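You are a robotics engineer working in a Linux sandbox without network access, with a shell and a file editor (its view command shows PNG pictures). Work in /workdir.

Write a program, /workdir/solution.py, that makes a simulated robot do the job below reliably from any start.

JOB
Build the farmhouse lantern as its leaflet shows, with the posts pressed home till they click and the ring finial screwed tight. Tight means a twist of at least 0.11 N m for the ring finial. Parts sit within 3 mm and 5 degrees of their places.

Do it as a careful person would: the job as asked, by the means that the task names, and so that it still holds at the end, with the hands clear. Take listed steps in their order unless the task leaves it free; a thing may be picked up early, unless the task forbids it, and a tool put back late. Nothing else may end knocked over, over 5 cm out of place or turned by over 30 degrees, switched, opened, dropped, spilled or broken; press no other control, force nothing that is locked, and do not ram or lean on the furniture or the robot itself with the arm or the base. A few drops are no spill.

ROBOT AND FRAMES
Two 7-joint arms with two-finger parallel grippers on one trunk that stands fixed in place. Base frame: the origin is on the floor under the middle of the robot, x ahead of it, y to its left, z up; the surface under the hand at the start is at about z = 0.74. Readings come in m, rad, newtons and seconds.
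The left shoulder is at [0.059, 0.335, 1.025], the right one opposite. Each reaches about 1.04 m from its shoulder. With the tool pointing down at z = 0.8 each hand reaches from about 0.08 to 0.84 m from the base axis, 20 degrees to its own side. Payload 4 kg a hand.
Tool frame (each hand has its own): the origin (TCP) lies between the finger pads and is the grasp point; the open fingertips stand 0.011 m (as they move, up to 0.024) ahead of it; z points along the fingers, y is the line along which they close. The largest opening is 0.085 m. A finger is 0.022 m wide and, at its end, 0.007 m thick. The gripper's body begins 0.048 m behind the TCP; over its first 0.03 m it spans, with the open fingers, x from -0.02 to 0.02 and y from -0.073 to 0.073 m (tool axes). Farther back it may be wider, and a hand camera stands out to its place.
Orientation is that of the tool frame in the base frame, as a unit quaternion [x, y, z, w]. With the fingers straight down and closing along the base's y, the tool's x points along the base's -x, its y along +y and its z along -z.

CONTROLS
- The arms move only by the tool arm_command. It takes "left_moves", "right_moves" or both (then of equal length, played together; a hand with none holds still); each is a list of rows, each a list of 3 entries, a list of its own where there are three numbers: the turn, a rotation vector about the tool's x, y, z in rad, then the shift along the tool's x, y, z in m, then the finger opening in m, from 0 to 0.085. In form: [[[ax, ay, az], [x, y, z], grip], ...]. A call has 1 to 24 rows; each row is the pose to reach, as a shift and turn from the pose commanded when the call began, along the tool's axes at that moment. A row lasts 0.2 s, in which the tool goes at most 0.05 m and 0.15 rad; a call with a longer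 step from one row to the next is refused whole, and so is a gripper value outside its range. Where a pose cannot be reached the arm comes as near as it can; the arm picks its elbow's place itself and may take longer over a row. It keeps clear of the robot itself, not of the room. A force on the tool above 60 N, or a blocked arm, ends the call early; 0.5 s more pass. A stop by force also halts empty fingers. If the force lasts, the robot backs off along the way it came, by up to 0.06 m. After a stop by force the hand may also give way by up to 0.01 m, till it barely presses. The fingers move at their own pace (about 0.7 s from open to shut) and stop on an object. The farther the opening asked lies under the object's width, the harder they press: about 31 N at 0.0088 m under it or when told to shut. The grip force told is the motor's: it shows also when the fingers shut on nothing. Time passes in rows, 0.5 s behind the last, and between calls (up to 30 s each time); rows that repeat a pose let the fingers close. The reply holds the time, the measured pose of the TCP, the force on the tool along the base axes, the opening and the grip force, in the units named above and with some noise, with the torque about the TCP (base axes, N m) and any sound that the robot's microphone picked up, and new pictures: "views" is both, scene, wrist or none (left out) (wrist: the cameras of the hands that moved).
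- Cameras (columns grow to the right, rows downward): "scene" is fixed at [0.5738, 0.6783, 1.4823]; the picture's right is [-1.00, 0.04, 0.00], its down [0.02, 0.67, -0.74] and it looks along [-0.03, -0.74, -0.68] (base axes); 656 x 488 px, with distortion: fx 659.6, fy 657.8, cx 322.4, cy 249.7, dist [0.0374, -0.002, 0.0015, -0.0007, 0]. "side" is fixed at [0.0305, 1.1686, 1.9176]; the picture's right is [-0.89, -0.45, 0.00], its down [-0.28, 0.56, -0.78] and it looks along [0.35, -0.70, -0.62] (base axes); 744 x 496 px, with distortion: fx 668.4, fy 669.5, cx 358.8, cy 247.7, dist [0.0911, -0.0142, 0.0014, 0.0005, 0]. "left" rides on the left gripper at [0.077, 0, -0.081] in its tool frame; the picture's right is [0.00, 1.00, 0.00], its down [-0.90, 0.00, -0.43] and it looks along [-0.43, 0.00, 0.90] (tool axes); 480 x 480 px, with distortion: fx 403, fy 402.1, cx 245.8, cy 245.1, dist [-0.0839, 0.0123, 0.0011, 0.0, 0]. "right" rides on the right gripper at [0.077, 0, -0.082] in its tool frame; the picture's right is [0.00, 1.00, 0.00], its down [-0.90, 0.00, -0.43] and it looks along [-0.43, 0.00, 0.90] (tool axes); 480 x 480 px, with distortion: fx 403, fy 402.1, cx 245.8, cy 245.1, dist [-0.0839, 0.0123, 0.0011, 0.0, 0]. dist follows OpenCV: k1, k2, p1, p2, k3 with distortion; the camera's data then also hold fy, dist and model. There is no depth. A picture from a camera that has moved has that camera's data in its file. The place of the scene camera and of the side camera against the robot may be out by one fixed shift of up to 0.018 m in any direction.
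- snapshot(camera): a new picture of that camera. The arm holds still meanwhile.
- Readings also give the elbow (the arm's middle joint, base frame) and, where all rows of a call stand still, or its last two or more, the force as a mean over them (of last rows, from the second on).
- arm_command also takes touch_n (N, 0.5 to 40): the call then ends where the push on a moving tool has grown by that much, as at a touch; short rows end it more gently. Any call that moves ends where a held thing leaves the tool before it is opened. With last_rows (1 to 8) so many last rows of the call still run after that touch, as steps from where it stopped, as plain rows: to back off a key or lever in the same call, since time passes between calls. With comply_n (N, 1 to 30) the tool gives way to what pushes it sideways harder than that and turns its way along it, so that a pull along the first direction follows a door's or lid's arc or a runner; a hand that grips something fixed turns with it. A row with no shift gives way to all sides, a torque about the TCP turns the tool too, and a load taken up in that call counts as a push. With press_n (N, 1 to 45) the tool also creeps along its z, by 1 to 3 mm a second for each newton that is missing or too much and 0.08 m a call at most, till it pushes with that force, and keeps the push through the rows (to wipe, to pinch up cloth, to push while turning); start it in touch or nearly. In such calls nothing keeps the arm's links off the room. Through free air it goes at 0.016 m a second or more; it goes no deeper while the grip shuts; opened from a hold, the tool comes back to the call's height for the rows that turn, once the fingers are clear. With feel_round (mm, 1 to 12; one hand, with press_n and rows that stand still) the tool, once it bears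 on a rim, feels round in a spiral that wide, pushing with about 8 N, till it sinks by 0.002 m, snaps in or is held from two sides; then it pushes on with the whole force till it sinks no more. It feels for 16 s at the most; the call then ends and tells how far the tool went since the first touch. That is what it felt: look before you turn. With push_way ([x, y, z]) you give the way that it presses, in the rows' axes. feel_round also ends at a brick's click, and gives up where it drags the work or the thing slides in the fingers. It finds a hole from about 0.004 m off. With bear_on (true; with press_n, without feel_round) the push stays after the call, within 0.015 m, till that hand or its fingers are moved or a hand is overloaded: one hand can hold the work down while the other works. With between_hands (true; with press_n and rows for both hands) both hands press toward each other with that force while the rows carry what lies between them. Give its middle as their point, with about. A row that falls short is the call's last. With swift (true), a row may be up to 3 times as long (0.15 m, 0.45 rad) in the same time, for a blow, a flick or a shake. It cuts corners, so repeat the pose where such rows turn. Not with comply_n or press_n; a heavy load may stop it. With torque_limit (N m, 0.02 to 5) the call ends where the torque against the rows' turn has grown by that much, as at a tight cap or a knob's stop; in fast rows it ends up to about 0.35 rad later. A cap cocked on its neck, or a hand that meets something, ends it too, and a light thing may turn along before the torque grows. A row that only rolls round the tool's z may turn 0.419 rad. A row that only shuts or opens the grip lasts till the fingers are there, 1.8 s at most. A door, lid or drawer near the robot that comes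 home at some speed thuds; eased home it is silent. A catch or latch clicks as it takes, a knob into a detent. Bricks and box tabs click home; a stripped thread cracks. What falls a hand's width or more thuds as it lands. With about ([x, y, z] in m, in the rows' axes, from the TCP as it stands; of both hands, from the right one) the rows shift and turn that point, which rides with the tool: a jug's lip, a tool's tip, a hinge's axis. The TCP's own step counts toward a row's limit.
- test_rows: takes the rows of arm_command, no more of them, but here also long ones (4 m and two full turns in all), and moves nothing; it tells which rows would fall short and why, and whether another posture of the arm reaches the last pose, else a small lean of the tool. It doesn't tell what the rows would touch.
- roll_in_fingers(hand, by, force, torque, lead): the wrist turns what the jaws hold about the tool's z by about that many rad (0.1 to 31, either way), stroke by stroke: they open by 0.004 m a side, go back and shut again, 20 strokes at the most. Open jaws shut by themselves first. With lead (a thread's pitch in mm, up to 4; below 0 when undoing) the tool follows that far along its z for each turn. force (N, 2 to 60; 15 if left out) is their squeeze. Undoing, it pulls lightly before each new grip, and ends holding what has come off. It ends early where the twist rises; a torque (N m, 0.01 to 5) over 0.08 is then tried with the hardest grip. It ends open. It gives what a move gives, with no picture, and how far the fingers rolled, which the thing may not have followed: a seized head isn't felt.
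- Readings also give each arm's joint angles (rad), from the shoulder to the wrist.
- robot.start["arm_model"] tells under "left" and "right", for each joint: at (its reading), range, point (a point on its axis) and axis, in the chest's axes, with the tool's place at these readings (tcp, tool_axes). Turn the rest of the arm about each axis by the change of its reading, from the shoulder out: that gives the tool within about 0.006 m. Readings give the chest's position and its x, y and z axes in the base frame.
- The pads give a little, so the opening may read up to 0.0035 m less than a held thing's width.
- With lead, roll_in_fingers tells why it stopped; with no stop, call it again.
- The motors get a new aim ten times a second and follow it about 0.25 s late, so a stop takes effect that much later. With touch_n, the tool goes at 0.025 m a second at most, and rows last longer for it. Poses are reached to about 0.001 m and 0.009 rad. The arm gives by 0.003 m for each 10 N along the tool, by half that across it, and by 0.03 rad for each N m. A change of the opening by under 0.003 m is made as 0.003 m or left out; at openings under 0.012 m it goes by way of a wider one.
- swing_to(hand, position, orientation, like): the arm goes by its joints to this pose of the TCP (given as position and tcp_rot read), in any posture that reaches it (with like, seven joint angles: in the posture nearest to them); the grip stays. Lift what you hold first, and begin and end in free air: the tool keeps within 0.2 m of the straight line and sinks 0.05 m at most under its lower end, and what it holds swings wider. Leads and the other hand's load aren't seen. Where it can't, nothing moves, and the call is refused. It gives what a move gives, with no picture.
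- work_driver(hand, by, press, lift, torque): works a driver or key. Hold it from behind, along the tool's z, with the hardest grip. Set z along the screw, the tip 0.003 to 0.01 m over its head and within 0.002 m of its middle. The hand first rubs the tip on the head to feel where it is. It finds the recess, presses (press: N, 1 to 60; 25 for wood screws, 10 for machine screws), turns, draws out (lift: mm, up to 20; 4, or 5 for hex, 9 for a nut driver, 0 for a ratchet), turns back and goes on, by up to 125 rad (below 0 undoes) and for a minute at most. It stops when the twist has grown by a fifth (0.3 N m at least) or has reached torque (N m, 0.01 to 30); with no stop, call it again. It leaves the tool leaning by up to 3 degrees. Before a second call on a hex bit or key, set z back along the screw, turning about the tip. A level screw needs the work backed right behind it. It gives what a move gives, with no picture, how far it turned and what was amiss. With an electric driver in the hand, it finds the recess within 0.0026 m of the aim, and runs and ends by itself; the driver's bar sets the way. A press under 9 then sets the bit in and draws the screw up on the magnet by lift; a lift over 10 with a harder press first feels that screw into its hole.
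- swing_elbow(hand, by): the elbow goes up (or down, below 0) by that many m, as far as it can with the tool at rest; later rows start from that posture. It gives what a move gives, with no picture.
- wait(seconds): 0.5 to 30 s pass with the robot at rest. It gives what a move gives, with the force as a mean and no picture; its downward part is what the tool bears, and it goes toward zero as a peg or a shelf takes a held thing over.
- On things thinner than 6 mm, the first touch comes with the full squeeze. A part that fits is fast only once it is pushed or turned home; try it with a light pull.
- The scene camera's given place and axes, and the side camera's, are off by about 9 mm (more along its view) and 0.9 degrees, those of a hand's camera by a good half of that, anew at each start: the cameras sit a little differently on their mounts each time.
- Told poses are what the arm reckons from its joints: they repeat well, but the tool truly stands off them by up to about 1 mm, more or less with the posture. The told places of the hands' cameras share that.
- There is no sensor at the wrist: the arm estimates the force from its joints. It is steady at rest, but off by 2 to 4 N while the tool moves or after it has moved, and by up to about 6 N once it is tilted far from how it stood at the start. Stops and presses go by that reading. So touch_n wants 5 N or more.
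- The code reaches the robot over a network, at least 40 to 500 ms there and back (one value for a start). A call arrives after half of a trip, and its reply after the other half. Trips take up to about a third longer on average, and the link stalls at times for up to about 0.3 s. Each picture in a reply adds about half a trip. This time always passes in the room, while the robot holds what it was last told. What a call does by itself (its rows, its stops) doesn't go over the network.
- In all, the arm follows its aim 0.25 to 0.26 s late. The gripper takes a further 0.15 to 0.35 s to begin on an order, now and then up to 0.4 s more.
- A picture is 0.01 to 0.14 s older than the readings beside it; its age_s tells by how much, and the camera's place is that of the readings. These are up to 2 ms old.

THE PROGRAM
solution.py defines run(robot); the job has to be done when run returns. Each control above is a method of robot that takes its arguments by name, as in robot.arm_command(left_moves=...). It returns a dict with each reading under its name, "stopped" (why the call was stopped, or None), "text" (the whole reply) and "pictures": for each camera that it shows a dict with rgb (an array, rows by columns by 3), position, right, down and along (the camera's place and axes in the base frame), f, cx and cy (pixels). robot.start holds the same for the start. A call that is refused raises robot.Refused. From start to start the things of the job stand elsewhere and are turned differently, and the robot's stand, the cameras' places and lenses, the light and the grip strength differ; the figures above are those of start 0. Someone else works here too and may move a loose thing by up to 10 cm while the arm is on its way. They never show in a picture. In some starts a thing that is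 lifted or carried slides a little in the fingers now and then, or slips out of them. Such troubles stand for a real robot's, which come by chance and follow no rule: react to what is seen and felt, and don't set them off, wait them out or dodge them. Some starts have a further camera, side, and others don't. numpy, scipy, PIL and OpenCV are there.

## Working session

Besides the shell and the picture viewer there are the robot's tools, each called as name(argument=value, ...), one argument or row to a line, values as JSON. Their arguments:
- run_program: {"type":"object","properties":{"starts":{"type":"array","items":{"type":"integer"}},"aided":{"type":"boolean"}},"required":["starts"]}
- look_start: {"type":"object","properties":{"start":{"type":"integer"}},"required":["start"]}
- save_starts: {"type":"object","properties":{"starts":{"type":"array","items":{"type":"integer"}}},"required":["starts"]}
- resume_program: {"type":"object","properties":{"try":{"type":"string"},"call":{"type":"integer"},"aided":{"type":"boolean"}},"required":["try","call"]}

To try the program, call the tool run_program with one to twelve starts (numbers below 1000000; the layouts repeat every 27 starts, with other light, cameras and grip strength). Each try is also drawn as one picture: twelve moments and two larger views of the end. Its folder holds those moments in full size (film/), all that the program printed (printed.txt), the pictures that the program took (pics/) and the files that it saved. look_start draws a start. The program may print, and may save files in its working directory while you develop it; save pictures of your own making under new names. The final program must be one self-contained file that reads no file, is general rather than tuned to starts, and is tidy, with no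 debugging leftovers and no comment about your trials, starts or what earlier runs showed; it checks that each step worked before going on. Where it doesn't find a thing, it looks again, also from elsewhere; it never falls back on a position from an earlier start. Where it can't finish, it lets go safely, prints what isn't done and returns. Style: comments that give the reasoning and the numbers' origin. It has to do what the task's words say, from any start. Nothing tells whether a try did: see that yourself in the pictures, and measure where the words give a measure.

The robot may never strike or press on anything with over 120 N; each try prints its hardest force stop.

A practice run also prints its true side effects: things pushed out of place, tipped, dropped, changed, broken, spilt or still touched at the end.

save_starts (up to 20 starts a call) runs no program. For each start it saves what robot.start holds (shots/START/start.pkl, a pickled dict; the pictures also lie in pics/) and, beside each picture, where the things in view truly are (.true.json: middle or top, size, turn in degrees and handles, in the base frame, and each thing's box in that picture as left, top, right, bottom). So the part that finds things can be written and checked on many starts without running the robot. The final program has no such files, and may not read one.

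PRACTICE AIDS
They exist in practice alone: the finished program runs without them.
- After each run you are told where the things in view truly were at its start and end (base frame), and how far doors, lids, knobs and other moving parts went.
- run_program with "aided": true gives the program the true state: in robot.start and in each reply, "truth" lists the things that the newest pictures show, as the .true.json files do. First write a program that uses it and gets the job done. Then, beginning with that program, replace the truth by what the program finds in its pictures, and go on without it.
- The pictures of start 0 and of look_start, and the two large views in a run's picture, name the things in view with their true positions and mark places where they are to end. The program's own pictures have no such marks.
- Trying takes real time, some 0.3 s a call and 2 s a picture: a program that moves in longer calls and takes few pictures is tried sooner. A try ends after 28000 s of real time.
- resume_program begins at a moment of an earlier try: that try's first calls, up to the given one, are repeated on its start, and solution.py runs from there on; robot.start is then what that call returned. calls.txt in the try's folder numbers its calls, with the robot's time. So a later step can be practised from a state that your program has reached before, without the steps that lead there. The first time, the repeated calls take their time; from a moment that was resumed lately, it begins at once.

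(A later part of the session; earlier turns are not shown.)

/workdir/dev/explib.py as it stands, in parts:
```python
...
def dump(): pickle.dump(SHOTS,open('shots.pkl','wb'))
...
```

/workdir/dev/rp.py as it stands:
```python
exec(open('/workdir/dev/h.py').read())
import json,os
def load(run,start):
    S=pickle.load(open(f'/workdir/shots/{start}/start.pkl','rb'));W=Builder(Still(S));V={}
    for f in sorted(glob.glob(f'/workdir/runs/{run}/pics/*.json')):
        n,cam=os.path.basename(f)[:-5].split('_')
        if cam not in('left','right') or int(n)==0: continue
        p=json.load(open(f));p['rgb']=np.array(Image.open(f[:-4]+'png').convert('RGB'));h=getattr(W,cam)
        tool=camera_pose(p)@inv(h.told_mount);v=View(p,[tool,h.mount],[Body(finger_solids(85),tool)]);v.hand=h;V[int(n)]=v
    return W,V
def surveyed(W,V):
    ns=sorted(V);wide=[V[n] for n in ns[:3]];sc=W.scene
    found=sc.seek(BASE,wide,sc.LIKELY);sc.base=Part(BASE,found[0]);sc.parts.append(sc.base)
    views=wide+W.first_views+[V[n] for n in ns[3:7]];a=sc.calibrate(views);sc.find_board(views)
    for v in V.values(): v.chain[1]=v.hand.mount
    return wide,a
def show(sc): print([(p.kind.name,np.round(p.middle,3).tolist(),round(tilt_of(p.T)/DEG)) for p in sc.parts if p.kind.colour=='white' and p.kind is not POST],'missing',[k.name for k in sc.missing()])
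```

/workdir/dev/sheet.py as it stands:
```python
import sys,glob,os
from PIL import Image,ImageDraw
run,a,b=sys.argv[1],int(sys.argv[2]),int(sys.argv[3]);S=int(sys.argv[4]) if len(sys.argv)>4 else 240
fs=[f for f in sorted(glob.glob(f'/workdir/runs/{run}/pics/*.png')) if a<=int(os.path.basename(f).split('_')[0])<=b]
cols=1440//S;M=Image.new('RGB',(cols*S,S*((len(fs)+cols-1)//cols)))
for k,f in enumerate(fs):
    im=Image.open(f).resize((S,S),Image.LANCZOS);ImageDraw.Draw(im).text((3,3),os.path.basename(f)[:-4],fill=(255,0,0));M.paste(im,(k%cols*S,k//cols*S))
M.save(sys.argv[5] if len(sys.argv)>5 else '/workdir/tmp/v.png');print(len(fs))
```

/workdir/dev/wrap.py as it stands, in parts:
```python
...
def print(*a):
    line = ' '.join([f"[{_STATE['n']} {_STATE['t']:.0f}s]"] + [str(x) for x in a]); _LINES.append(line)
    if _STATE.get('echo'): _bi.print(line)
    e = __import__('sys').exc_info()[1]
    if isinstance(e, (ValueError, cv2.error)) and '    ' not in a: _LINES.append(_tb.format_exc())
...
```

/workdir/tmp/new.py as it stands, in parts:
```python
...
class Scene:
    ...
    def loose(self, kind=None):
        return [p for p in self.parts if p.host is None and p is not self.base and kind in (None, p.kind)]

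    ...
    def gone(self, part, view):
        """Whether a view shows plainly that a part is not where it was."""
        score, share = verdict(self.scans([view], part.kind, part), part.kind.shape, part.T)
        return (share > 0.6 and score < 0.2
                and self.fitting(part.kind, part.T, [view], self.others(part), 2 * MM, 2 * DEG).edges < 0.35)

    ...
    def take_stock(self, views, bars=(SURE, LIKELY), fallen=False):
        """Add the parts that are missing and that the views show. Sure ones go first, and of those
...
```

```bash
cd /workdir && sed -n 1,260p src/i_work.py; cat runs/036_start361/printed.txt
```

```text
# ------------------------------------------------------------------------------------------
# Getting about, looking round, taking and leaving parts
# ------------------------------------------------------------------------------------------

TOUCH = 6   # N; the force estimate wanders by up to 4 N in a move


class Worker:
    """Both hands and what they know of the table."""

    def __init__(self, robot):
        self.line = Robot(robot)
        self.hands = self.left, self.right = self.line.hands
        self.scene = Scene(table_height=0.74)
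        self.glimpses = []   # close views in which a part wasn't where it was thought to be
        self.first_views = [hand.view(hand.lens) for hand in self.hands]

    # -- moving --

    def space(self, hand, others=None, opening=None):
        """The room of a hand. others stands for the other arm, if that is not to be taken as it is."""
        load = hand.load and Body(hand.load.kind.shape.solids, hand.load.local)
        bodies = self.scene.obstacles(hand.load) + (hand.other.bodies(20 * MM) if others is None else others)
        return Space(hand, Room(bodies), hand.opening if opening is None else opening, load)

    def get_clear(self, hand):
        """Draw a hand out of a tight place: straight up with a load, else as best it goes."""
        space = self.space(hand, hand.other.bodies())
        if space.gap(hand.T, hand.joints) > CLEAR - 5 * MM:
            return
        back = -hand.T[:3, 2]
        pivot = apply(hand.load.T, hand.load.kind.feet.mean(0)) if hand.load else None
        ways = [space.way_out(hand.T, hand.joints, direction, pivot, worst=-np.inf)
                for direction in ([Z] if hand.load else [back, Z, unit(back + Z)])]
        way = max(filter(None, ways), key=lambda way: way.gap, default=None)
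        hand.play(way.tools[1:] if way else [raised(hand.T, k * 10 * MM) for k in range(1, 9)])

    def travel(self, hand, tool, joints, make_room=True):
        """Bring a hand to a pose in the clear, parking the other one if that is in the way."""
        for attempt in range(4):
            self.get_clear(hand)
            route = self.space(hand).route(hand.joints, joints)
            if make_room and (route is None or attempt == 2):
                self.park(hand.other)
                route = self.space(hand).route(hand.joints, joints)
            if route is None:
                break
            if len(route) == 1 and np.abs(joints - hand.joints).max() < 0.25:
                hand.glide(tool)
            else:
                all(hand.swing_to(T, via) for T, via in zip([*hand.forward(route)[1][:-1], tool], route))
            if np.less(apart(hand.T, tool), (8 * MM, 3 * DEG)).all():
                return
        raise NoWay(f"the {hand.name} hand has no clear way")

    def park(self, hand):
        if not hand.is_parked:
            self.travel(hand, hand.forward(hand.parked)[1][0], hand.parked, make_room=False)

    def reach_in(self, tools, costs, opening, favourite):
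        """Lower the empty fingers of the hand that can do it best to one of these poses. Returns that hand."""
        choices = [(cost + (hand is not favourite), tool, joints, hand) for hand in self.hands
                   for cost, tool, joints in self.reachable(hand, tools, costs)]
        for _, tool, joints, hand in sorted(choices, key=lambda choice: choice[0]):
            way = self.space(hand, [], opening).way_out(tool, joints, Z, worst=0.5 * MM)
            if way:
                self.get_clear(hand)
                hand.grip(opening)
                if self.space(hand, opening=opening).way_out(tool, joints, Z, worst=way.gap - 0.1 * MM) is None:
                    self.park(hand.other)
                self.travel(hand, way.tools[-1], way.joints)
                if hand.glide(tool, step=4 * MM, touch_n=TOUCH):
                    raise Mishap("the fingers met something on their way down")
                return hand
        raise Mishap("no hand reaches there")

    @staticmethod
    def reachable(hand, tools, costs):
        """Those of the poses that a hand reaches, with their joint angles and whole cost, cheapest first."""
        joints, strains = hand.postures(np.array(tools)[:, None])
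        costs = strains + costs + 0.15 * np.abs(joints[:, 0] - hand.joints).max(1)
        return [(costs[k], tools[k], joints[k, 0]) for k in np.argsort(costs) if np.isfinite(costs[k])]

    # -- looking round --

    def see(self, target, distance=0.45, yaw=0, lean=25, hand=None):
        """A view of a point from about this side, by default with the free hand on its side; [] if there is none."""
        hand = hand or (self.left if target[1] > self.scene.board[1, 3] + 0.05 else self.right)
        hand = hand.other if hand.load else hand
        changes = np.array([(d, y, n) for d in (0, 1, 2) for y in (-2, -1, 0, 1, 2) for n in (-1, 0, 1, 2)])
        tools = [hand.aimed(target, distance + 0.05 * d, (yaw + 20 * y) * DEG, (lean + 10 * n) * DEG)
                 for d, y, n in changes]
        space = self.space(hand, others=[], opening=WIDE_OPEN)
        clear = (choice for choice in self.reachable(hand, tools, (changes ** 2).sum(1))
                 if space.gap(*choice[1:]) >= CLEAR)
        for _, tool, joints in islice(clear, 0, 12, 4):
            if self.post(hand, tool, joints):
                return [hand.look()]
        return []

    def post(self, hand, tool, joints, make_room=True):
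        """Bring a free hand to a place from which it is to look. False if it can't get there."""
        self.get_clear(hand)
        hand.grip(WIDE_OPEN)
        try:
            self.travel(hand, tool, joints, make_room)
        except NoWay:
            return False
        return True

    def sweeps(self, near=None):
        """Views of the table, a few at a time, each lot from other sides than the last. The cameras
        take in 0.5 m from a height of 0.45 m."""
        if near is not None:
            yield self.see(np.array([*near[:2], self.scene.board[2, 3]]), 0.4)
        for x, yaw, lean in ((0, 0, 25), (-0.27, 0, 10), (-0.12, 40, 35), (0.08, -40, 45)):
            yield sum((self.see(apply(self.scene.board, (x, y, 0)), 0.45, yaw, lean) for y in (-0.32, -0.05, 0.25)), [])

    def survey(self):
        """Find the base, calibrate the cameras on it, and find the other parts."""
        scene = self.scene
        views = list(self.first_views)
        scene.parts, scene.base = [], None
        for wide in self.sweeps():
            if found := scene.seek(BASE, wide, scene.LIKELY):
                break
        else:
            raise Mishap("the base is not to be seen")
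        scene.base = Part(BASE, found[0])
        scene.parts.append(scene.base)
        for hand in self.hands[::-1]:
            for yaw, lean in ((-70, 55), (20, 10)):
                views += self.see(scene.base.T[:3, 3], 0.33, hand.side * yaw, lean, hand)
        if scene.calibrate(wide + views) < 0.5:
            raise Mishap("the views of the base disagree")
        scene.find_board(wide + views)
        scene.take_stock(wide)
        self.search()

    def search(self, views=(), near=None):
        """Look for the missing parts, from more and more sides. Meanwhile the hands keep high."""
        scene, views, sweeps = self.scene, list(views), self.sweeps(near)
        while scene.missing() and (lot := next(sweeps, None)) is not None:
            views += lot
            for part in scene.loose():
                if any(scene.gone(part, view) for view in lot):
                    scene.parts.remove(part)
            scene.take_stock(views, fallen=True)
        scene.take_stock(views, [scene.POSSIBLE], fallen=True)
        scene.wary = False

    def find_lantern(self):
        """Look at the lantern from two sides and follow it, if it has been moved. Returns the views."""
        scene = self.scene
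        target = scene.base.T[:3, 3] + 0.05 * Z
        views = self.see(target, 0.4, -50, 50) + self.see(target, 0.4, 50, 50)
        if not (scene.follow_lantern(views) or scene.follow_lantern(views + self.see(target, 0.55, 0, 15))):
            raise Mishap("the lantern is not to be seen")
        return views

    def strike(self, part):
        """Strike a part from the scene, to be looked for again."""
        self.scene.last_seen = part.middle
        self.scene.parts.remove(part)
        if part.host in self.hands:
            part.host.load = None

    def lose(self, part, why):
        """Give up a try at a part. Unless it is held, where it lies is now in doubt."""
        if part.host not in self.hands:
            self.strike(part)
        raise Mishap(why)

    def check_on(self, part, *views):
        """Bring a loose part's pose up to date, and make sure that the others in view lie as they did."""
        scene, kind = self.scene, part.kind
        T, edges, _ = scene.refine_askew(kind, part.T, views, [part], spread=2.5 * MM)
        if edges < 0.3 or edges < 0.55 and verdict(scene.scans(views, kind, part), kind.shape, T)[0] < 0.5:
            self.glimpses = list(views)
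            self.lose(part, f"the {kind.name} is no longer where it was")
        if kind is PANEL and tilt_of(T) < 10 * DEG:
            # The hand sees it edge-on, so the fit wanders along the slot, in which it has no play.
            T = T @ shift(-(inv(part.T) @ T)[1, 3] * Y)
        part.local = T
        if kind.marks and tilt_of(T) > 30 * DEG:
            part.proof += scene.way_round(part, views)
            if part.proof < 0:
                part.local, part.proof = kind.upended(T), -part.proof
        for other in scene.loose():
            if other is not part and any(scene.gone(other, view) for view in views):
                self.lose(other, f"the {other.kind.name} is no longer where it was")

    def examine(self, part):
        """Look closely at a loose part: from above, and at the end that faces the robot."""
        along = wrap(heading(part.T[:3, 2]), np.pi) / DEG * (tilt_of(part.T) > 30 * DEG)
        if views := self.see(part.middle, 0.22) + self.see(part.middle, 0.22, along, 60):
            self.check_on(part, *views)

    # -- taking --

    def approach(self, plan):
        self.get_clear(plan.hand)
        plan.hand.grip(plan.take.opening)
        self.travel(plan.hand, plan.take.back.tools[-1], plan.take.back.joints,
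                    make_room=plan.part.host not in self.hands)

    def close_on(self, plan, look):
        """Close in on a part and shut the fingers, looking again on the way, since someone may move it."""
        hand, part, grasp = plan.hand, plan.part, plan.grasp

        def square():
            return part.kind.nearest(part.T, plan.take.T) @ grasp.T

        def miss(why):
            hand.shunned.append(hand.joints)
            hand.misses.append(square())
            hand.grip(plan.take.opening)
            self.lose(part, f"the fingers {why} the {part.kind.name}")

        for back in (42 * MM, 0, 0):
            look()
            tool = hand.eased(backed(square(), back), part.T[:3, 3], part.kind.cant)
            if apart(hand.T, tool)[0] > 1 * MM and hand.glide(tool, step=5 * MM, touch_n=TOUCH + 2):
                break
        # Round a flat part the fingertips come within 1 mm of the board, and may touch it.
        if back or apart(hand.T, tool)[0] > 2.2 * MM:
            miss("met something on the way to")
        hand.grip(0.0)
        if not grasp.width - 3.5 * MM < hand.opening < grasp.width + 3 * MM:
            miss("didn't shut on")
        # The pads have centred and squared the part; along them it stays where it was.
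        off = to_six(inv(hand.T) @ square())
        part.host, part.local, part.width = hand, from_six(off * [0, 1, 0, 1, 0, 1]) @ inv(grasp.T), hand.opening
        hand.load = part

    def take(self, plan):
        part = plan.part

        def look():
            self.check_on(part, plan.hand.look())
            if apart(part.kind.nearest(part.T, plan.take.T), plan.take.T)[1] > 9 * DEG:
                raise Askew(f"the {part.kind.name} lies otherwise than it seemed from afar")

        self.close_on(plan, look)
        self.get_clear(plan.hand)

    def hand_over(self, first, second, seat):
        """Lift a part with one hand and pass it to the other."""
        giver, part = first.hand, first.part

        def look():
            part.local = self.gauge_held(part, seat, [giver.look(), giver.other.look()]).grip

        self.approach(first)
        self.take(first)
        self.park(second.hand)
        self.travel(giver, first.leave.up.tools[-1], first.leave.up.joints)
        self.approach(second)
done: finding the parts
done: candle holder
done: wreath
done: centring the wreath
candle: the candle is no longer where it was
candle: no hand gets at the candle
candle: no hand gets at the candle
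candle: no hand gets at the candle
candle: no hand gets at the candle
candle: no hand gets at the candle
candle: no hand gets at the candle
candle: no hand gets at the candle
candle: no hand gets at the candle
candle: no hand gets at the candle
Not done: candle, and the steps after it.
```

```bash
cd /workdir && sed -n 215,355p src/j_job.py; grep -n "CANDLE\b\|DISC\b" src/c_parts.py; ls runs/036_start361/pics | grep png | tr '\n' ' '
```

```text
    ROUND_RING = 60 * MM     # an opening that clears the ring, which is 43 mm across
    STROKE_END = 100 * DEG   # of the wrist's roll, whose ends are at 175 degrees either way
    # The twist reads -0.1 to 0.25 N m while the finial runs free, so 0.42 is at least 0.17 N m: well
    # over the 0.11 asked for, and well under the 0.8 that the thread bears. The loose lantern would
    # turn along at 0.2 N m; pressed onto the board with 25 N it holds about 0.7.
    TIGHT, HOLD_DOWN = 0.42, 25

    def clear_round_base(self):
        """Move what lies so near the base that no hand could get at it once the lantern is up. The finial
        is too small to tell from afar how it lies."""
        scene = self.scene
        for finial in scene.loose(FINIAL):
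            self.examine(finial)
        lantern = Body([Solid(box(68, 68, -24, POST_LENGTH + 20), box(25, 25, 200, 220))], scene.base.T)
        bodies = scene.obstacles(*scene.parts) + [lantern]
        for part in [p for p in scene.parts if p.kind in (ROOF, DISC, FINIAL)]:
            sites = (Site(hand, part.kind, part.kind.grasps, part.T, 20 * MM, bodies) for hand in self.hands)
            if part.host or not any(stance.cost < 6 for site in sites for _, _, stance in site.workable(12)):
                self.move_aside(part)

    def straddle(self, finial, seat):
        """Lower open fingers over the ring, with the other hand looking on from the side. Returns the first."""
        sites = [Site(hand, FINIAL, ASTRIDE, finial.T, 0.0, self.scene.obstacles(finial), cant=2)
                 for hand in self.hands]
        plans = [Plan(site.hand, finial, grasp, stance, stance) for site in sites
                 for _, grasp, stance in site.workable(2)]
        plan = min(plans, key=lambda plan: plan.take.cost, default=None)
        if plan is None:
            raise Mishap("no hand reaches the ring from above")
        self.approach(plan)
        self.watch(plan, seat, [plan.take.back])
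        if plan.hand.glide(plan.take.back.tools[0], step=5 * MM, touch_n=TOUCH + 2):
            raise Mishap("the fingers met something on the way to the ring")
        return plan.hand

    def look_at_ring(self, hand, finial, seat):
        """Open, roll the wrist back by half a turn, and see how the ring stands."""
        hand.grip(self.ROUND_RING)
        hand.note_aim(None)
        if hand.rolled > 25 * DEG:
            hand.roll(-np.pi, 20 * DEG)
        caught = seat.to_go(finial.T) < seat.CAUGHT
        if not (self.gauge_free(finial, seat, [hand.look(), hand.other.look()]) and seat.holds(finial.T)):
            if caught:
                raise Mishap("the finial can't be made out")
            self.lose(finial, "the finial doesn't stand on the stud")

    @staticmethod
    def square_up(hand, finial, seat, higher):
        """Set the fingers square to the ring. Their tips would be only 1.8 mm over its foot, so a little higher."""
        tool = min((seat.home(finial.T) @ grasp.T for grasp in ASTRIDE), key=lambda T: apart(T, hand.T)[1])
        hand.glide(hand.eased(raised(tool, higher), finial.middle, 8 * DEG), step=4 * MM, turn_step=0.14)

    def stands_firm(self, hand):
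        """The twist reads too unsteadily in a move, so turn on in small steps and read it at rest.
        From its seat the finial takes 18 degrees to come tight."""
        hand.press(self.HOLD_DOWN)
        for _ in range(6):
            if hand.twist < self.TIGHT:
                hand.roll(4 * DEG, 2 * DEG, press_n=self.HOLD_DOWN)
        return hand.twist >= self.TIGHT

    def wring(self, hand, force):
        """Grip the ring, bear down and turn to the end of the stroke. True if it came tight before."""
        hand.grip(0.0)
        if not 4 * MM < hand.opening < 10 * MM:
            raise Mishap("the fingers didn't shut on the ring")
        hand.press(force)
        tight, limit = False, 0.3 if force == self.HOLD_DOWN else 0.45
        for _ in range(5):
            if hand.rolled < self.STROKE_END - 2 * DEG and not tight:
                angle = min(self.STROKE_END - hand.rolled, 120 * DEG)
                stopped = hand.roll(angle, 5 * DEG, press_n=force, torque_limit=limit)
                tight = (stopped or hand.twist > limit) and self.stands_firm(hand)
        # A light press, so that the fingers don't dive when they open. It leaves the commanded pose 5 mm deep.
        hand.press(7)
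        hand.grip(self.ROUND_RING)
        hand.play([raised(hand.aim, 5 * MM)])
        return tight

    def screw_on(self, seat):
        """Half a turn at a time. The thread is started under a light push. While the finial runs
        free, the fingers stay 12 mm apart and drive the ring like a fork, which puts no side load
        on the loose roof. For the last two strokes or so they grip it and hold the lantern down."""
        finial = (self.scene.fitted(FINIAL) or [self.install(seat)])[0]
        hand = self.straddle(finial, seat)
        self.look_at_ring(hand, finial, seat)
        to_go = seat.LENGTH
        for stroke in range(24):
            to_go = min(to_go, seat.to_go(finial.T))
            caught, forked = to_go < seat.CAUGHT, 1.2 * MM < to_go < seat.CAUGHT
            self.square_up(hand, finial, seat, (3 if forked else 1) * MM)
            start, lag, tight = hand.rolled, 13 * DEG * forked, False   # the ring's play in the fork
            if forked:
                hand.grip(12 * MM)
                hand.roll(self.STROKE_END - start, 12 * DEG)
            else:
                tight = self.wring(hand, self.HOLD_DOWN if caught else 7 if stroke < 4 else 15)
            to_go -= caught * seat.LEAD * max(hand.rolled - start - lag, 0.0) / (2 * np.pi)
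            yaw = yaw_of(inv(seat.T) @ hand.T @ inv(ASTRIDE[0].T)) + lag
            finial.local = inv(self.scene.base.T) @ seat.T @ upright((max(to_go, 0.0) - seat.LENGTH) * Z, yaw)
            self.look_at_ring(hand, finial, seat)
            if tight and seat.to_go(finial.T) > 1.8 * MM:
                raise Mishap("the finial jams before it is down on the disc")
            if tight:
                self.get_clear(hand)
                return
        raise Mishap("the finial isn't tight")

    def build(self):
        self.persist("finding the parts", self.survey)
        base = self.scene.base
        holder = self.fit_part("candle holder", HOLDER, base, shift(-12 * MM * Z))
        wreath = self.fit_part("wreath", WREATH, holder, shift(12 * MM * Z))
        self.persist("centring the wreath", self.centre_wreath, wreath)
        self.fit_part("candle", CANDLE, holder, shift(4 * MM * Z))
        with suppress(Unfinished):
            self.persist("making room round the base", self.clear_round_base, tries=3)
        # Far ones first, so that no hand has to reach over what stands already.
        for number, (x, y) in enumerate(CORNERS, 1):
            clicks = self.line.clicks
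            post = self.fit_part(f"post {number}", POST, base, shift(x * MM, y * MM, 0))
            self.persist(f"pressing post {number} home", self.press_home, post, clicks)
        for number, side in enumerate((0, -90, 90, 180), 1):
            self.fit_part(f"panel {number}", PANEL, base, turn(side * DEG * Z) @ shift(PITCH * MM * X))
        frame = self.fit_part("top frame", FRAME, base, shift(POST_LENGTH * MM * Z))
        roof = self.fit_part("roof", ROOF, frame, shift(4 * MM * Z))
        self.fit_part("disc", DISC, roof, shift(DISC_SEAT * MM * Z))
        self.seat = Thread(FINIAL, roof, shift(((DISC_SEAT + 10) * MM + Thread.LENGTH) * Z))
        self.persist("ring finial", self.screw_on, self.seat)


def run(robot):
    builder = Builder(robot)
    try:
        builder.build()
        print("The lantern is built.")
    except Unfinished as step:
        print(f"Not done: {step}, and the steps after it.")
    finally:
        builder.leave_off()
236:CANDLE = Kind("candle", candle_shape(), "white", 0, [-Z, X],
267:DISC = Kind("disc", disc_shape(), "white", 0, [-Z],
000_left.png 000_right.png 000_scene.png 000_side.png 005_right.png 008_right.png 015_left.png 022_right.png 028_right.png 035_left.png 045_left.png 048_right.png 053_right.png 056_left.png 060_right.png 062_right.png 065_left.png 070_right.png 074_right.png 077_left.png 082_right.png 088_right.png 091_left.png 100_right.png 102_right.png 104_right.png 110_right.png 111_left.png 114_right.png 115_left.png 118_right.png 119_left.png 122_right.png 123_left.png 129_right.png 131_right.png 133_right.png 138_right.png 139_left.png 142_right.png 143_left.png 146_right.png 147_left.png 150_right.png 151_left.png 161_right.png 162_left.png 175_left.png 177_left.png 187_right.png 193_right.png 198_left.png 201_left.png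 207_left.png 220_right.png 227_right.png 230_left.png 234_left.png 240_left.png 252_right.png 258_right.png 264_right.png 270_right.png 277_right.png 282_right.png 285_left.png 288_left.png 294_left.png 306_right.png 312_right.png 318_right.png 325_right.png 331_right.png 337_right.png 341_left.png 343_left.png 350_left.png 361_right.png 367_right.png 
```

```bash
cd /workdir && grep -n "def recover" -A62 src/j_job.py src/i_work.py | cut -d- -f3- | head -120; sed -n 225,289p src/c_parts.py
```

```text
src/j_job.py:56:    def recover(self, attempt):
        """Find out how things stand now."""
        scene = self.scene
        self.check_hands()
        if self.seat and attempt % 3 == 2:
            for part in scene.loose(self.seat.kind):
                self.strike(part)
        scene.wary = scene.base is None or bool(scene.missing())
        for hand in self.hands:
            self.get_clear(hand)
        if self.seat is None:
            return
        views = self.find_lantern()
        self.look_in_seat(views, 0.6)
        known, glimpses, self.glimpses = list(scene.parts), self.glimpses, []
        self.search(views + glimpses, scene.last_seen)
        for part in scene.loose():
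            if part not in known:
                self.examine(part)
        self.look_in_seat(views, 0.4)
        for hand in self.hands:
            if hand.load and attempt % 3 == 0:
                with suppress(NoWay):
                    self.move_aside(hand.load)

    def leave_off(self):
        """Put down what is held, and take both hands out of the way."""
        for hand in self.hands:
            try:
                self.check_hands()
                if hand.load:
                    self.move_aside(hand.load)
            except TROUBLE as mishap:
                print(f"putting down: {mishap}")
        for hand in self.hands:
            try:
                if hand.load:
                    hand.glide(raised(hand.T, -0.3), step=2 * MM, touch_n=TOUCH)
                    self.let_go(hand, hand.opening + 12 * MM)
                self.park(hand)
            except TROUBLE as mishap:
                print(f"parking: {mishap}")

    # -- parts that are set in --

    def candidates(self, seat):
        """The loose parts for a seat. One that lies on the base is in the way of the others."""
        parts = self.scene.loose(seat.kind)
        if not parts:
            raise Mishap(f"no {seat.kind.name} is to be seen")
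        return [p for p in parts if np.abs(apply(inv(self.scene.base.T), p.middle)[:2]).max() < 68 * MM] or parts

    def fetch(self, seat):
        """Get a part into a hand, in a grip in which it can be set in."""
        scene, kind = self.scene, seat.kind
        straight = kind.entry - kind.early + 3 * MM
        for _ in range(5):
            for hand in self.hands:
                plan = hand.load and hand.load.kind is kind and held_plan(scene, hand, seat.goals, straight)
                if plan:
                    return plan
                if hand.load:
                    self.move_aside(hand.load)

SLIGHT, STEEP, FAR = (0, 7, 14, 22), (0, 7, 14, 22, 30, 40, 50), (15, 30, 45, 60)

BASE = Kind("base", base_shape(), "white", 4, [-Z])
HOLDER = Kind("candle holder", holder_shape(), "black", 0, [-Z, X],
              pinch((0, 0, 21), Y, 54, (5, 3), SLIGHT),
              pinch((0, 0, 13), Y, 54, (8,), STEEP, X) + pinch((0, 0, 5), Y, 54, (4,), STEEP, Z),
              entry=12, play=0.8)
# The finger inside the wreath meets the holder's rim, so the wreath drops the last 12.5 mm.
WREATH = Kind("wreath", wreath_shape(), "green", 0, [-Z],
              pinch((0, 37, 8), Y, 18, (4, 2.5), SLIGHT), entry=16, early=12.5, play=3)
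CANDLE = Kind("candle", candle_shape(), "white", 0, [-Z, X],
              pinch((0, 0, 58), Y, 46.7, (16, 10), STEEP),
              pinch((0, 0, 14), Y, 46.7, (10,), SLIGHT, X) + pinch((0, 0, 45), Y, 46.7, (10,), STEEP, X),
              entry=22.5, marks=candle_marks())
# A post that lies close beside something is lifted by an end, or with the hand tipped sideways:
# it rolls to suit the pads.
BY_SHAFT = [grasp for z in (15, 45, 85, 115) for grasp in nip((0, 0, z), Y, 20, (7,), (0,) + FAR, X, cost=2)]
TIPPED = [grasp for z in (5, 35, 65, 95, 125) for tip in (turn(Z * 12 * DEG), turn(Z * -12 * DEG))
          for grasp in nip((0, 0, z), apply(tip, Y), 20, (4,), (0, 20), apply(tip, X), cost=4)]
BY_END = [grasp for z, width in ((-13, 11.5), (143, 8))
          for grasp in pinch((0, 0, z), Y, width, (4,), (0, 10), X, cost=4)]
POST = Kind("post", post_shape(), "white", 4, [-Z, X],
            pinch((0, 0, 110), Y, 20, (18,), STEEP),
            pinch((0, 0, 45), Y, 20, (7, 4), SLIGHT, X) + pinch((0, 0, 20), Y, 20, (6, 3), SLIGHT, X, cost=1)
            + BY_SHAFT + TIPPED + BY_END,
            entry=11, feet=[(0, 0, -11)], play=0.3, marks=post_marks())
# A panel that lies is lifted by a bar, with one finger in a window; one that is on edge, by the faces of a bar.
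BARS = [((0, 0, z), Z) for z in (5, 124)] + [((0, y, z), Y) for y in (40.5, -40.5) for z in (50, 80)]
BY_BAR = [grasp for point, closing in BARS
          for grasp in nip(point, closing, 10, (2, 1), (0,) + FAR, X, cost=(closing is Z) + 0.5 * (point[2] > 64))]
ON_EDGE = [grasp for point, approach in [((0, 0, 5), Z)] + [((0, 40.5, z), -Y) for z in (15, 55, 110)]
           for grasp in pinch(point, X, 6, (6,), (0, 15, 30, 45), approach, cost=1)]
PANEL = Kind("panel", panel_shape(), "black", 2, [-Z, X],
             pinch((0, 0, 122), X, 6, (14,), STEEP), BY_BAR + ON_EDGE,
             entry=POST_LENGTH, feet=[(0, 43, 0), (0, -43, 0)])
FRAME = Kind("top frame", frame_shape(), "white", 4, [-Z],
             pinch((0, 54, 7), Y, 28, (3.5, 1.5, 0), SLIGHT + (30,)), nip((0, 54, 6), Y, 28, (4,), FAR, -Z, cost=2),
             entry=11, feet=[(x, y, 0) for x, y in CORNERS])
ROOF = Kind("roof", roof_shape(), "black", 4, [-Z, (0.8, 0, 0.6)],
            pinch((0, 0, 56), Y, 32, (8, 5), STEEP + (65, 80, 95)),
            entry=8, feet=rectangle(38, 38, 0), play=1.2)
DISC = Kind("disc", disc_shape(), "white", 0, [-Z],
            pinch((0, 0, 5), Y, 50, (5, 3, 1.5), SLIGHT), nip((0, 0, 5), Y, 50, (3, 2), FAR, -Z, cost=2),
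            entry=STUD_TOP - DISC_SEAT)
# The finial is taken from above by the faces of its ring; where it lies, across the ring, to be
# set on from the side. Lying, it tips by 9 degrees. Its thread begins 1.1 mm inside its foot.
RING = 32.3 * Z
ASTRIDE = pinch(RING, Y, 6.6, (17,), (0,))
OVER_RACK = pinch(RING, Y, 6.6, (13, 11), (0,), cost=1)   # the fingertips stay above a rack that it stands next to
SKEWS = {skew: apply(turn(Y * skew * DEG), X) for skew in (0, 15, -15, 30, -30, 40, -40)}
ACROSS = [grasp for skew, way in SKEWS.items()
          for grasp in pinch(RING, way, 42.6, (4, 3, 2), (0, 9, 18), Y, cost=1 + abs(skew) / 30)]
BY_RIM = [grasp for skew, way in SKEWS.items()
          for grasp in nip(RING, way, 42.6, (4, 3), FAR[1:], Y, cost=2 + abs(skew) / 30)]
# In a tight corner it is lifted by the wire, with one finger in the ring. A whole pad bears on its
# two edges there, and both have to reach 2 mm past the wire's middle, or they squeeze the ring out.
BY_WIRE = [grasp for way in (apply(turn(Y * skew * DEG), Z) for skew in range(-120, 121, 30))
           for grasp in nip(RING + 15.5 * way, way, 11.5, (4, 3, 2.2), (0,), Y, cost=4)
           + nip(RING + 18 * way, way, 7.5, (3.5, 2.2), FAR[1:], Y, cost=4)]
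# With the camera on the side of its foot, the hand would meet the roof.
FINIAL = Kind("ring finial", finial_shape(), "black", 2, [-Z, apply(turn(X * 8.8 * DEG), Y)],
              ASTRIDE + OVER_RACK + [grasp for grasp in ACROSS if grasp.T[2, 0] > 0],
              BY_RIM + BY_WIRE + [grasp for grasp in ACROSS if grasp.T[2, 0] < 0],
              entry=1.1, play=0.3, cant=4.5)
```

```bash
cd /workdir && cat > dev/s68.py <<'EOF'
exec(open('/workdir/dev/rp.py').read())
import time
W,V=load('036_start361',361);wide,a=surveyed(W,V);sc=W.scene;print(a)
sc.take_stock(wide);show(sc)
print([(p.kind.name,np.round(p.middle,3).tolist()) for p in sc.parts])
ns=sorted(V);views=[]
for k in range(4):
    lot=[V[n] for n in ns[7+3*k:10+3*k]];views+=lot
    for part in sc.loose():
        g=[n for n in ns[7+3*k:10+3*k] if sc.gone(part,V[n])]
        if g: print('gone',part.kind.name,g);sc.parts.remove(part)
    sc.take_stock(views,fallen=True);show(sc)
sc.take_stock(views,[sc.POSSIBLE],fallen=True);show(sc)
pickle.dump([(p.kind.name,p.T) for p in sc.parts],open('/workdir/tmp/p361.pkl','wb'))
EOF
time OMP_NUM_THREADS=1 python3 dev/s68.py; python3 - <<'EOF'
import json,glob
for f in glob.glob('/workdir/shots/361/pics/000_scene.true.json'):
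    d=json.load(open(f))
    for t in (d if isinstance(d,list) else d.get('things',d)): print(t)
EOF
```

```text
0.975328947368421
[('base', [0.611, -0.016, 0.761], 0), ('top frame', [0.804, -0.347, 0.754], 6), ('candle', [0.738, -0.107, 0.787], 0), ('disc', [0.506, 0.102, 0.761], 0)] missing []
[('base', [0.611, -0.016, 0.761]), ('top frame', [0.804, -0.347, 0.754]), ('roof', [0.478, -0.354, 0.789]), ('wreath', [0.631, -0.206, 0.757]), ('candle', [0.738, -0.107, 0.787]), ('panel', [0.524, 0.305, 0.813]), ('panel', [0.655, 0.305, 0.813]), ('panel', [0.72, 0.305, 0.813]), ('post', [0.59, 0.174, 0.828]), ('post', [0.656, 0.174, 0.828]), ('post', [0.525, 0.175, 0.828]), ('disc', [0.506, 0.102, 0.761]), ('ring finial', [0.611, -0.119, 0.755]), ('panel', [0.59, 0.303, 0.813]), ('post', [0.718, 0.176, 0.829]), ('candle holder', [0.458, -0.159, 0.761])]
[('base', [0.611, -0.016, 0.761], 0), ('top frame', [0.804, -0.347, 0.754], 6), ('candle', [0.738, -0.107, 0.787], 0), ('disc', [0.506, 0.102, 0.761], 0)] missing []
[('base', [0.611, -0.016, 0.761], 0), ('top frame', [0.804, -0.347, 0.754], 6), ('candle', [0.738, -0.107, 0.787], 0), ('disc', [0.506, 0.102, 0.761], 0)] missing []
[('base', [0.611, -0.016, 0.761], 0), ('top frame', [0.804, -0.347, 0.754], 6), ('candle', [0.738, -0.107, 0.787], 0), ('disc', [0.506, 0.102, 0.761], 0)] missing []
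[('base', [0.611, -0.016, 0.761], 0), ('top frame', [0.804, -0.347, 0.754], 6), ('candle', [0.738, -0.107, 0.787], 0), ('disc', [0.506, 0.102, 0.761], 0)] missing []
[('base', [0.611, -0.016, 0.761], 0), ('top frame', [0.804, -0.347, 0.754], 6), ('candle', [0.738, -0.107, 0.787], 0), ('disc', [0.506, 0.102, 0.761], 0)] missing []
{'name': 'candle holder', 'centre': [0.459, -0.157, 0.761], 'size': [0.054, 0.054, 0.026], 'yaw': -154.0, 'tilt': 19, 'foot_top_z': [0.736, 0.785], 'box': [243, 182, 271, 208]}
{'name': 'boxwood candle ring', 'centre': [0.63, -0.205, 0.757], 'size': [0.092, 0.088, 0.016], 'yaw': -90.0, 'tilt': 0, 'foot_top_z': [0.749, 0.765], 'box': [148, 196, 195, 234]}
{'name': 'pillar candle', 'centre': [0.737, -0.105, 0.788], 'size': [0.047, 0.047, 0.079], 'yaw': -173.0, 'tilt': 0, 'foot_top_z': [0.749, 0.828], 'box': [116, 241, 153, 284]}
{'name': 'cross panel', 'centre': [0.525, 0.305, 0.813], 'size': [0.091, 0.006, 0.129], 'yaw': -90.0, 'tilt': 0, 'foot_top_z': [0.749, 0.878], 'box': [339, 337, 378, 414]}
{'name': 'cross panel', 'centre': [0.59, 0.305, 0.813], 'size': [0.091, 0.006, 0.129], 'yaw': -90.0, 'tilt': 0, 'foot_top_z': [0.749, 0.878], 'box': [303, 357, 340, 436]}
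{'name': 'cross panel', 'centre': [0.655, 0.305, 0.813], 'size': [0.091, 0.006, 0.129], 'yaw': -90.0, 'tilt': 0, 'foot_top_z': [0.749, 0.878], 'box': [264, 380, 303, 459]}
{'name': 'cross panel', 'centre': [0.72, 0.305, 0.813], 'size': [0.091, 0.006, 0.129], 'yaw': -90.0, 'tilt': 0, 'foot_top_z': [0.749, 0.878], 'box': [223, 403, 265, 484]}
{'name': 'top frame', 'centre': [0.804, -0.346, 0.754], 'size': [0.136, 0.136, 0.012], 'yaw': 73.0, 'tilt': 6, 'foot_top_z': [0.74, 0.768], 'box': [43, 171, 101, 233]}
{'name': 'lantern roof', 'centre': [0.477, -0.352, 0.79], 'size': [0.112, 0.112, 0.083], 'yaw': -145.0, 'tilt': 0, 'foot_top_z': [0.749, 0.832], 'box': [174, 117, 243, 168]}
{'name': 'roof disc', 'centre': [0.505, 0.103, 0.762], 'size': [0.05, 0.05, 0.01], 'yaw': -90.0, 'tilt': 0, 'foot_top_z': [0.757, 0.767], 'box': [289, 282, 311, 308]}
{'name': 'corner post', 'centre': [0.525, 0.175, 0.83], 'size': [0.02, 0.02, 0.152], 'yaw': -90.0, 'tilt': 0, 'foot_top_z': [0.754, 0.906], 'box': [303, 282, 322, 336]}
{'name': 'corner post', 'centre': [0.59, 0.175, 0.83], 'size': [0.02, 0.02, 0.152], 'yaw': -90.0, 'tilt': 0, 'foot_top_z': [0.754, 0.906], 'box': [267, 301, 289, 355]}
{'name': 'corner post', 'centre': [0.655, 0.175, 0.83], 'size': [0.02, 0.02, 0.152], 'yaw': -90.0, 'tilt': 0, 'foot_top_z': [0.754, 0.906], 'box': [228, 321, 255, 374]}
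{'name': 'corner post', 'centre': [0.72, 0.175, 0.83], 'size': [0.02, 0.02, 0.152], 'yaw': -90.0, 'tilt': 0, 'foot_top_z': [0.754, 0.906], 'box': [189, 343, 220, 394]}
{'name': 'ring finial', 'centre': [0.61, -0.118, 0.756], 'size': [0.045, 0.022, 0.055], 'yaw': 177.0, 'tilt': 99, 'foot_top_z': [0.741, 0.771], 'box': [188, 225, 211, 251]}
{'name': 'lantern base', 'centre': [0.61, -0.015, 0.761], 'size': [0.136, 0.136, 0.024], 'yaw': -90.0, 'tilt': 0, 'foot_top_z': [0.749, 0.773], 'box': [172, 232, 271, 322]}
real	0m30.993s
user	0m30.841s
sys	0m0.115s
```

```bash
cd /workdir && grep -n "def view" -A22 src/d_arm.py; grep -n "def look" -A10 src/d_arm.py; grep -n "def bodies" -A14 src/d_arm.py; head -50 runs/036_start361/calls.txt | cut -c1-200; grep -n "screens" src/*.py
```

```text
240:    def view(self, picture):
241-        """The camera's axes are told to one more decimal than the tool's, so they give the turn."""
242-        tool = pose(camera_pose(picture)[:3, :3] @ self.told_mount[:3, :3].T, self.T[:3, 3])
243-        view = View(picture, [tool, self.mount],
244-                    [Body(finger_solids(int(round(self.opening / MM))), tool)] + self.other.bodies())
245-        view.hand = self
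246-        return view
247-
248-    def aimed(self, target, distance, yaw, lean):
249-        """The tool pose from which the camera looks straight at a point."""
250-        T = tool_pose((0, 0, 0), yaw, lean)
251-        return shift(target - apply(T @ self.mount, distance * Z)) @ T
252-
253-    def look(self):
254-        return self.view(self.line.call("snapshot", camera=self.name)["pictures"][self.name])
255-
256-    def outcome(self, reply):
257-        """True if the move ended at the touch or the twist that was asked for; other stops raise."""
258-        stopped = reply["stopped"] or ""
259-        if stopped and "asked" not in stopped:
260-            raise Mishap(stopped)
261-        if self.load and self.opening < self.load.width - 4.5 * MM:
262-            raise Mishap(f"the {self.load.kind.name} has slipped out")
253:    def look(self):
254-        return self.view(self.line.call("snapshot", camera=self.name)["pictures"][self.name])
255-
256-    def outcome(self, reply):
257-        """True if the move ended at the touch or the twist that was asked for; other stops raise."""
258-        stopped = reply["stopped"] or ""
259-        if stopped and "asked" not in stopped:
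260-            raise Mishap(stopped)
261-        if self.load and self.opening < self.load.width - 4.5 * MM:
262-            raise Mishap(f"the {self.load.kind.name} has slipped out")
263-        return bool(stopped)
237:    def bodies(self, padding=0.0):
238-        return self.limbs(self.joints, self.T, self.opening, padding)
239-
240-    def view(self, picture):
241-        """The camera's axes are told to one more decimal than the tool's, so they give the turn."""
242-        tool = pose(camera_pose(picture)[:3, :3] @ self.told_mount[:3, :3].T, self.T[:3, 3])
243-        view = View(picture, [tool, self.mount],
244-                    [Body(finger_solids(int(round(self.opening / MM))), tool)] + self.other.bodies())
245-        view.hand = self
246-        return view
247-
248-    def aimed(self, target, distance, yaw, lean):
249-        """The tool pose from which the camera looks straight at a point."""
250-        T = tool_pose((0, 0, 0), yaw, lean)
251-        return shift(target - apply(T @ self.mount, distance * Z)) @ T
1 3.2 s swing_to
2 6.5 s swing_to
3 9.6 s swing_to
4 9.7 s snapshot
5 12.5 s swing_to
6 12.5 s snapshot
7 15.4 s swing_to
8 18.2 s swing_to
9 21.1 s swing_to
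10 23.9 s swing_to
11 24.0 s snapshot
12 34.9 s swing_to
13 36.6 s swing_to
14 39.2 s swing_to
15 41.4 s swing_to
16 41.4 s snapshot
17 44.5 s swing_to
18 47.3 s swing_to
19 49.3 s swing_to
20 51.5 s swing_to
21 51.5 s snapshot
22 53.5 s swing_to
23 55.4 s swing_to
24 57.8 s swing_to
25 60.0 s swing_to
26 60.1 s snapshot
27 62.2 s swing_to
28 64.2 s swing_to
29 66.4 s swing_to
30 68.9 s swing_to
31 70.7 s swing_to
32 72.9 s swing_to
33 75.0 s swing_to
34 75.0 s snapshot
35 105.9 s swing_to
36 106.0 s snapshot
37 108.4 s swing_to
38 110.6 s swing_to
39 113.2 s swing_to
40 113.3 s snapshot
41 114.7 s swing_to
42 116.8 s swing_to
43 116.9 s snapshot
44 127.2 s swing_to
45 129.0 s swing_to
46 129.1 s snapshot
47 132.0 s swing_to
48 132.1 s snapshot
49 134.4 s swing_to
50 134.5 s snapshot
src/b_view.py:61:    """One picture. chain is the camera's pose as a product of known and unknown poses; screens
src/b_view.py:64:    def __init__(self, picture, chain, screens=()):
src/b_view.py:65:        self.picture, self.chain, self.screens = picture, list(chain), list(screens)
src/b_view.py:112:        for body in self.screens + list(bodies):
src/e_find.py:65:        self.view, self.known = view, (known * uncovered(view, view.screens)).astype(np.float32)
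src/i_work.py:313:        screens = hand.limbs(plan.leave.up.joints, held, plan.grasp.width)
src/i_work.py:321:                side = View(observer.lens, [tool, observer.mount], screens + [Body(finger_solids(85), tool)])
```

```bash
cd /workdir && python3 dev/sheet.py 036_start361 1 92 300 tmp/v1.png
```

```text
19
```

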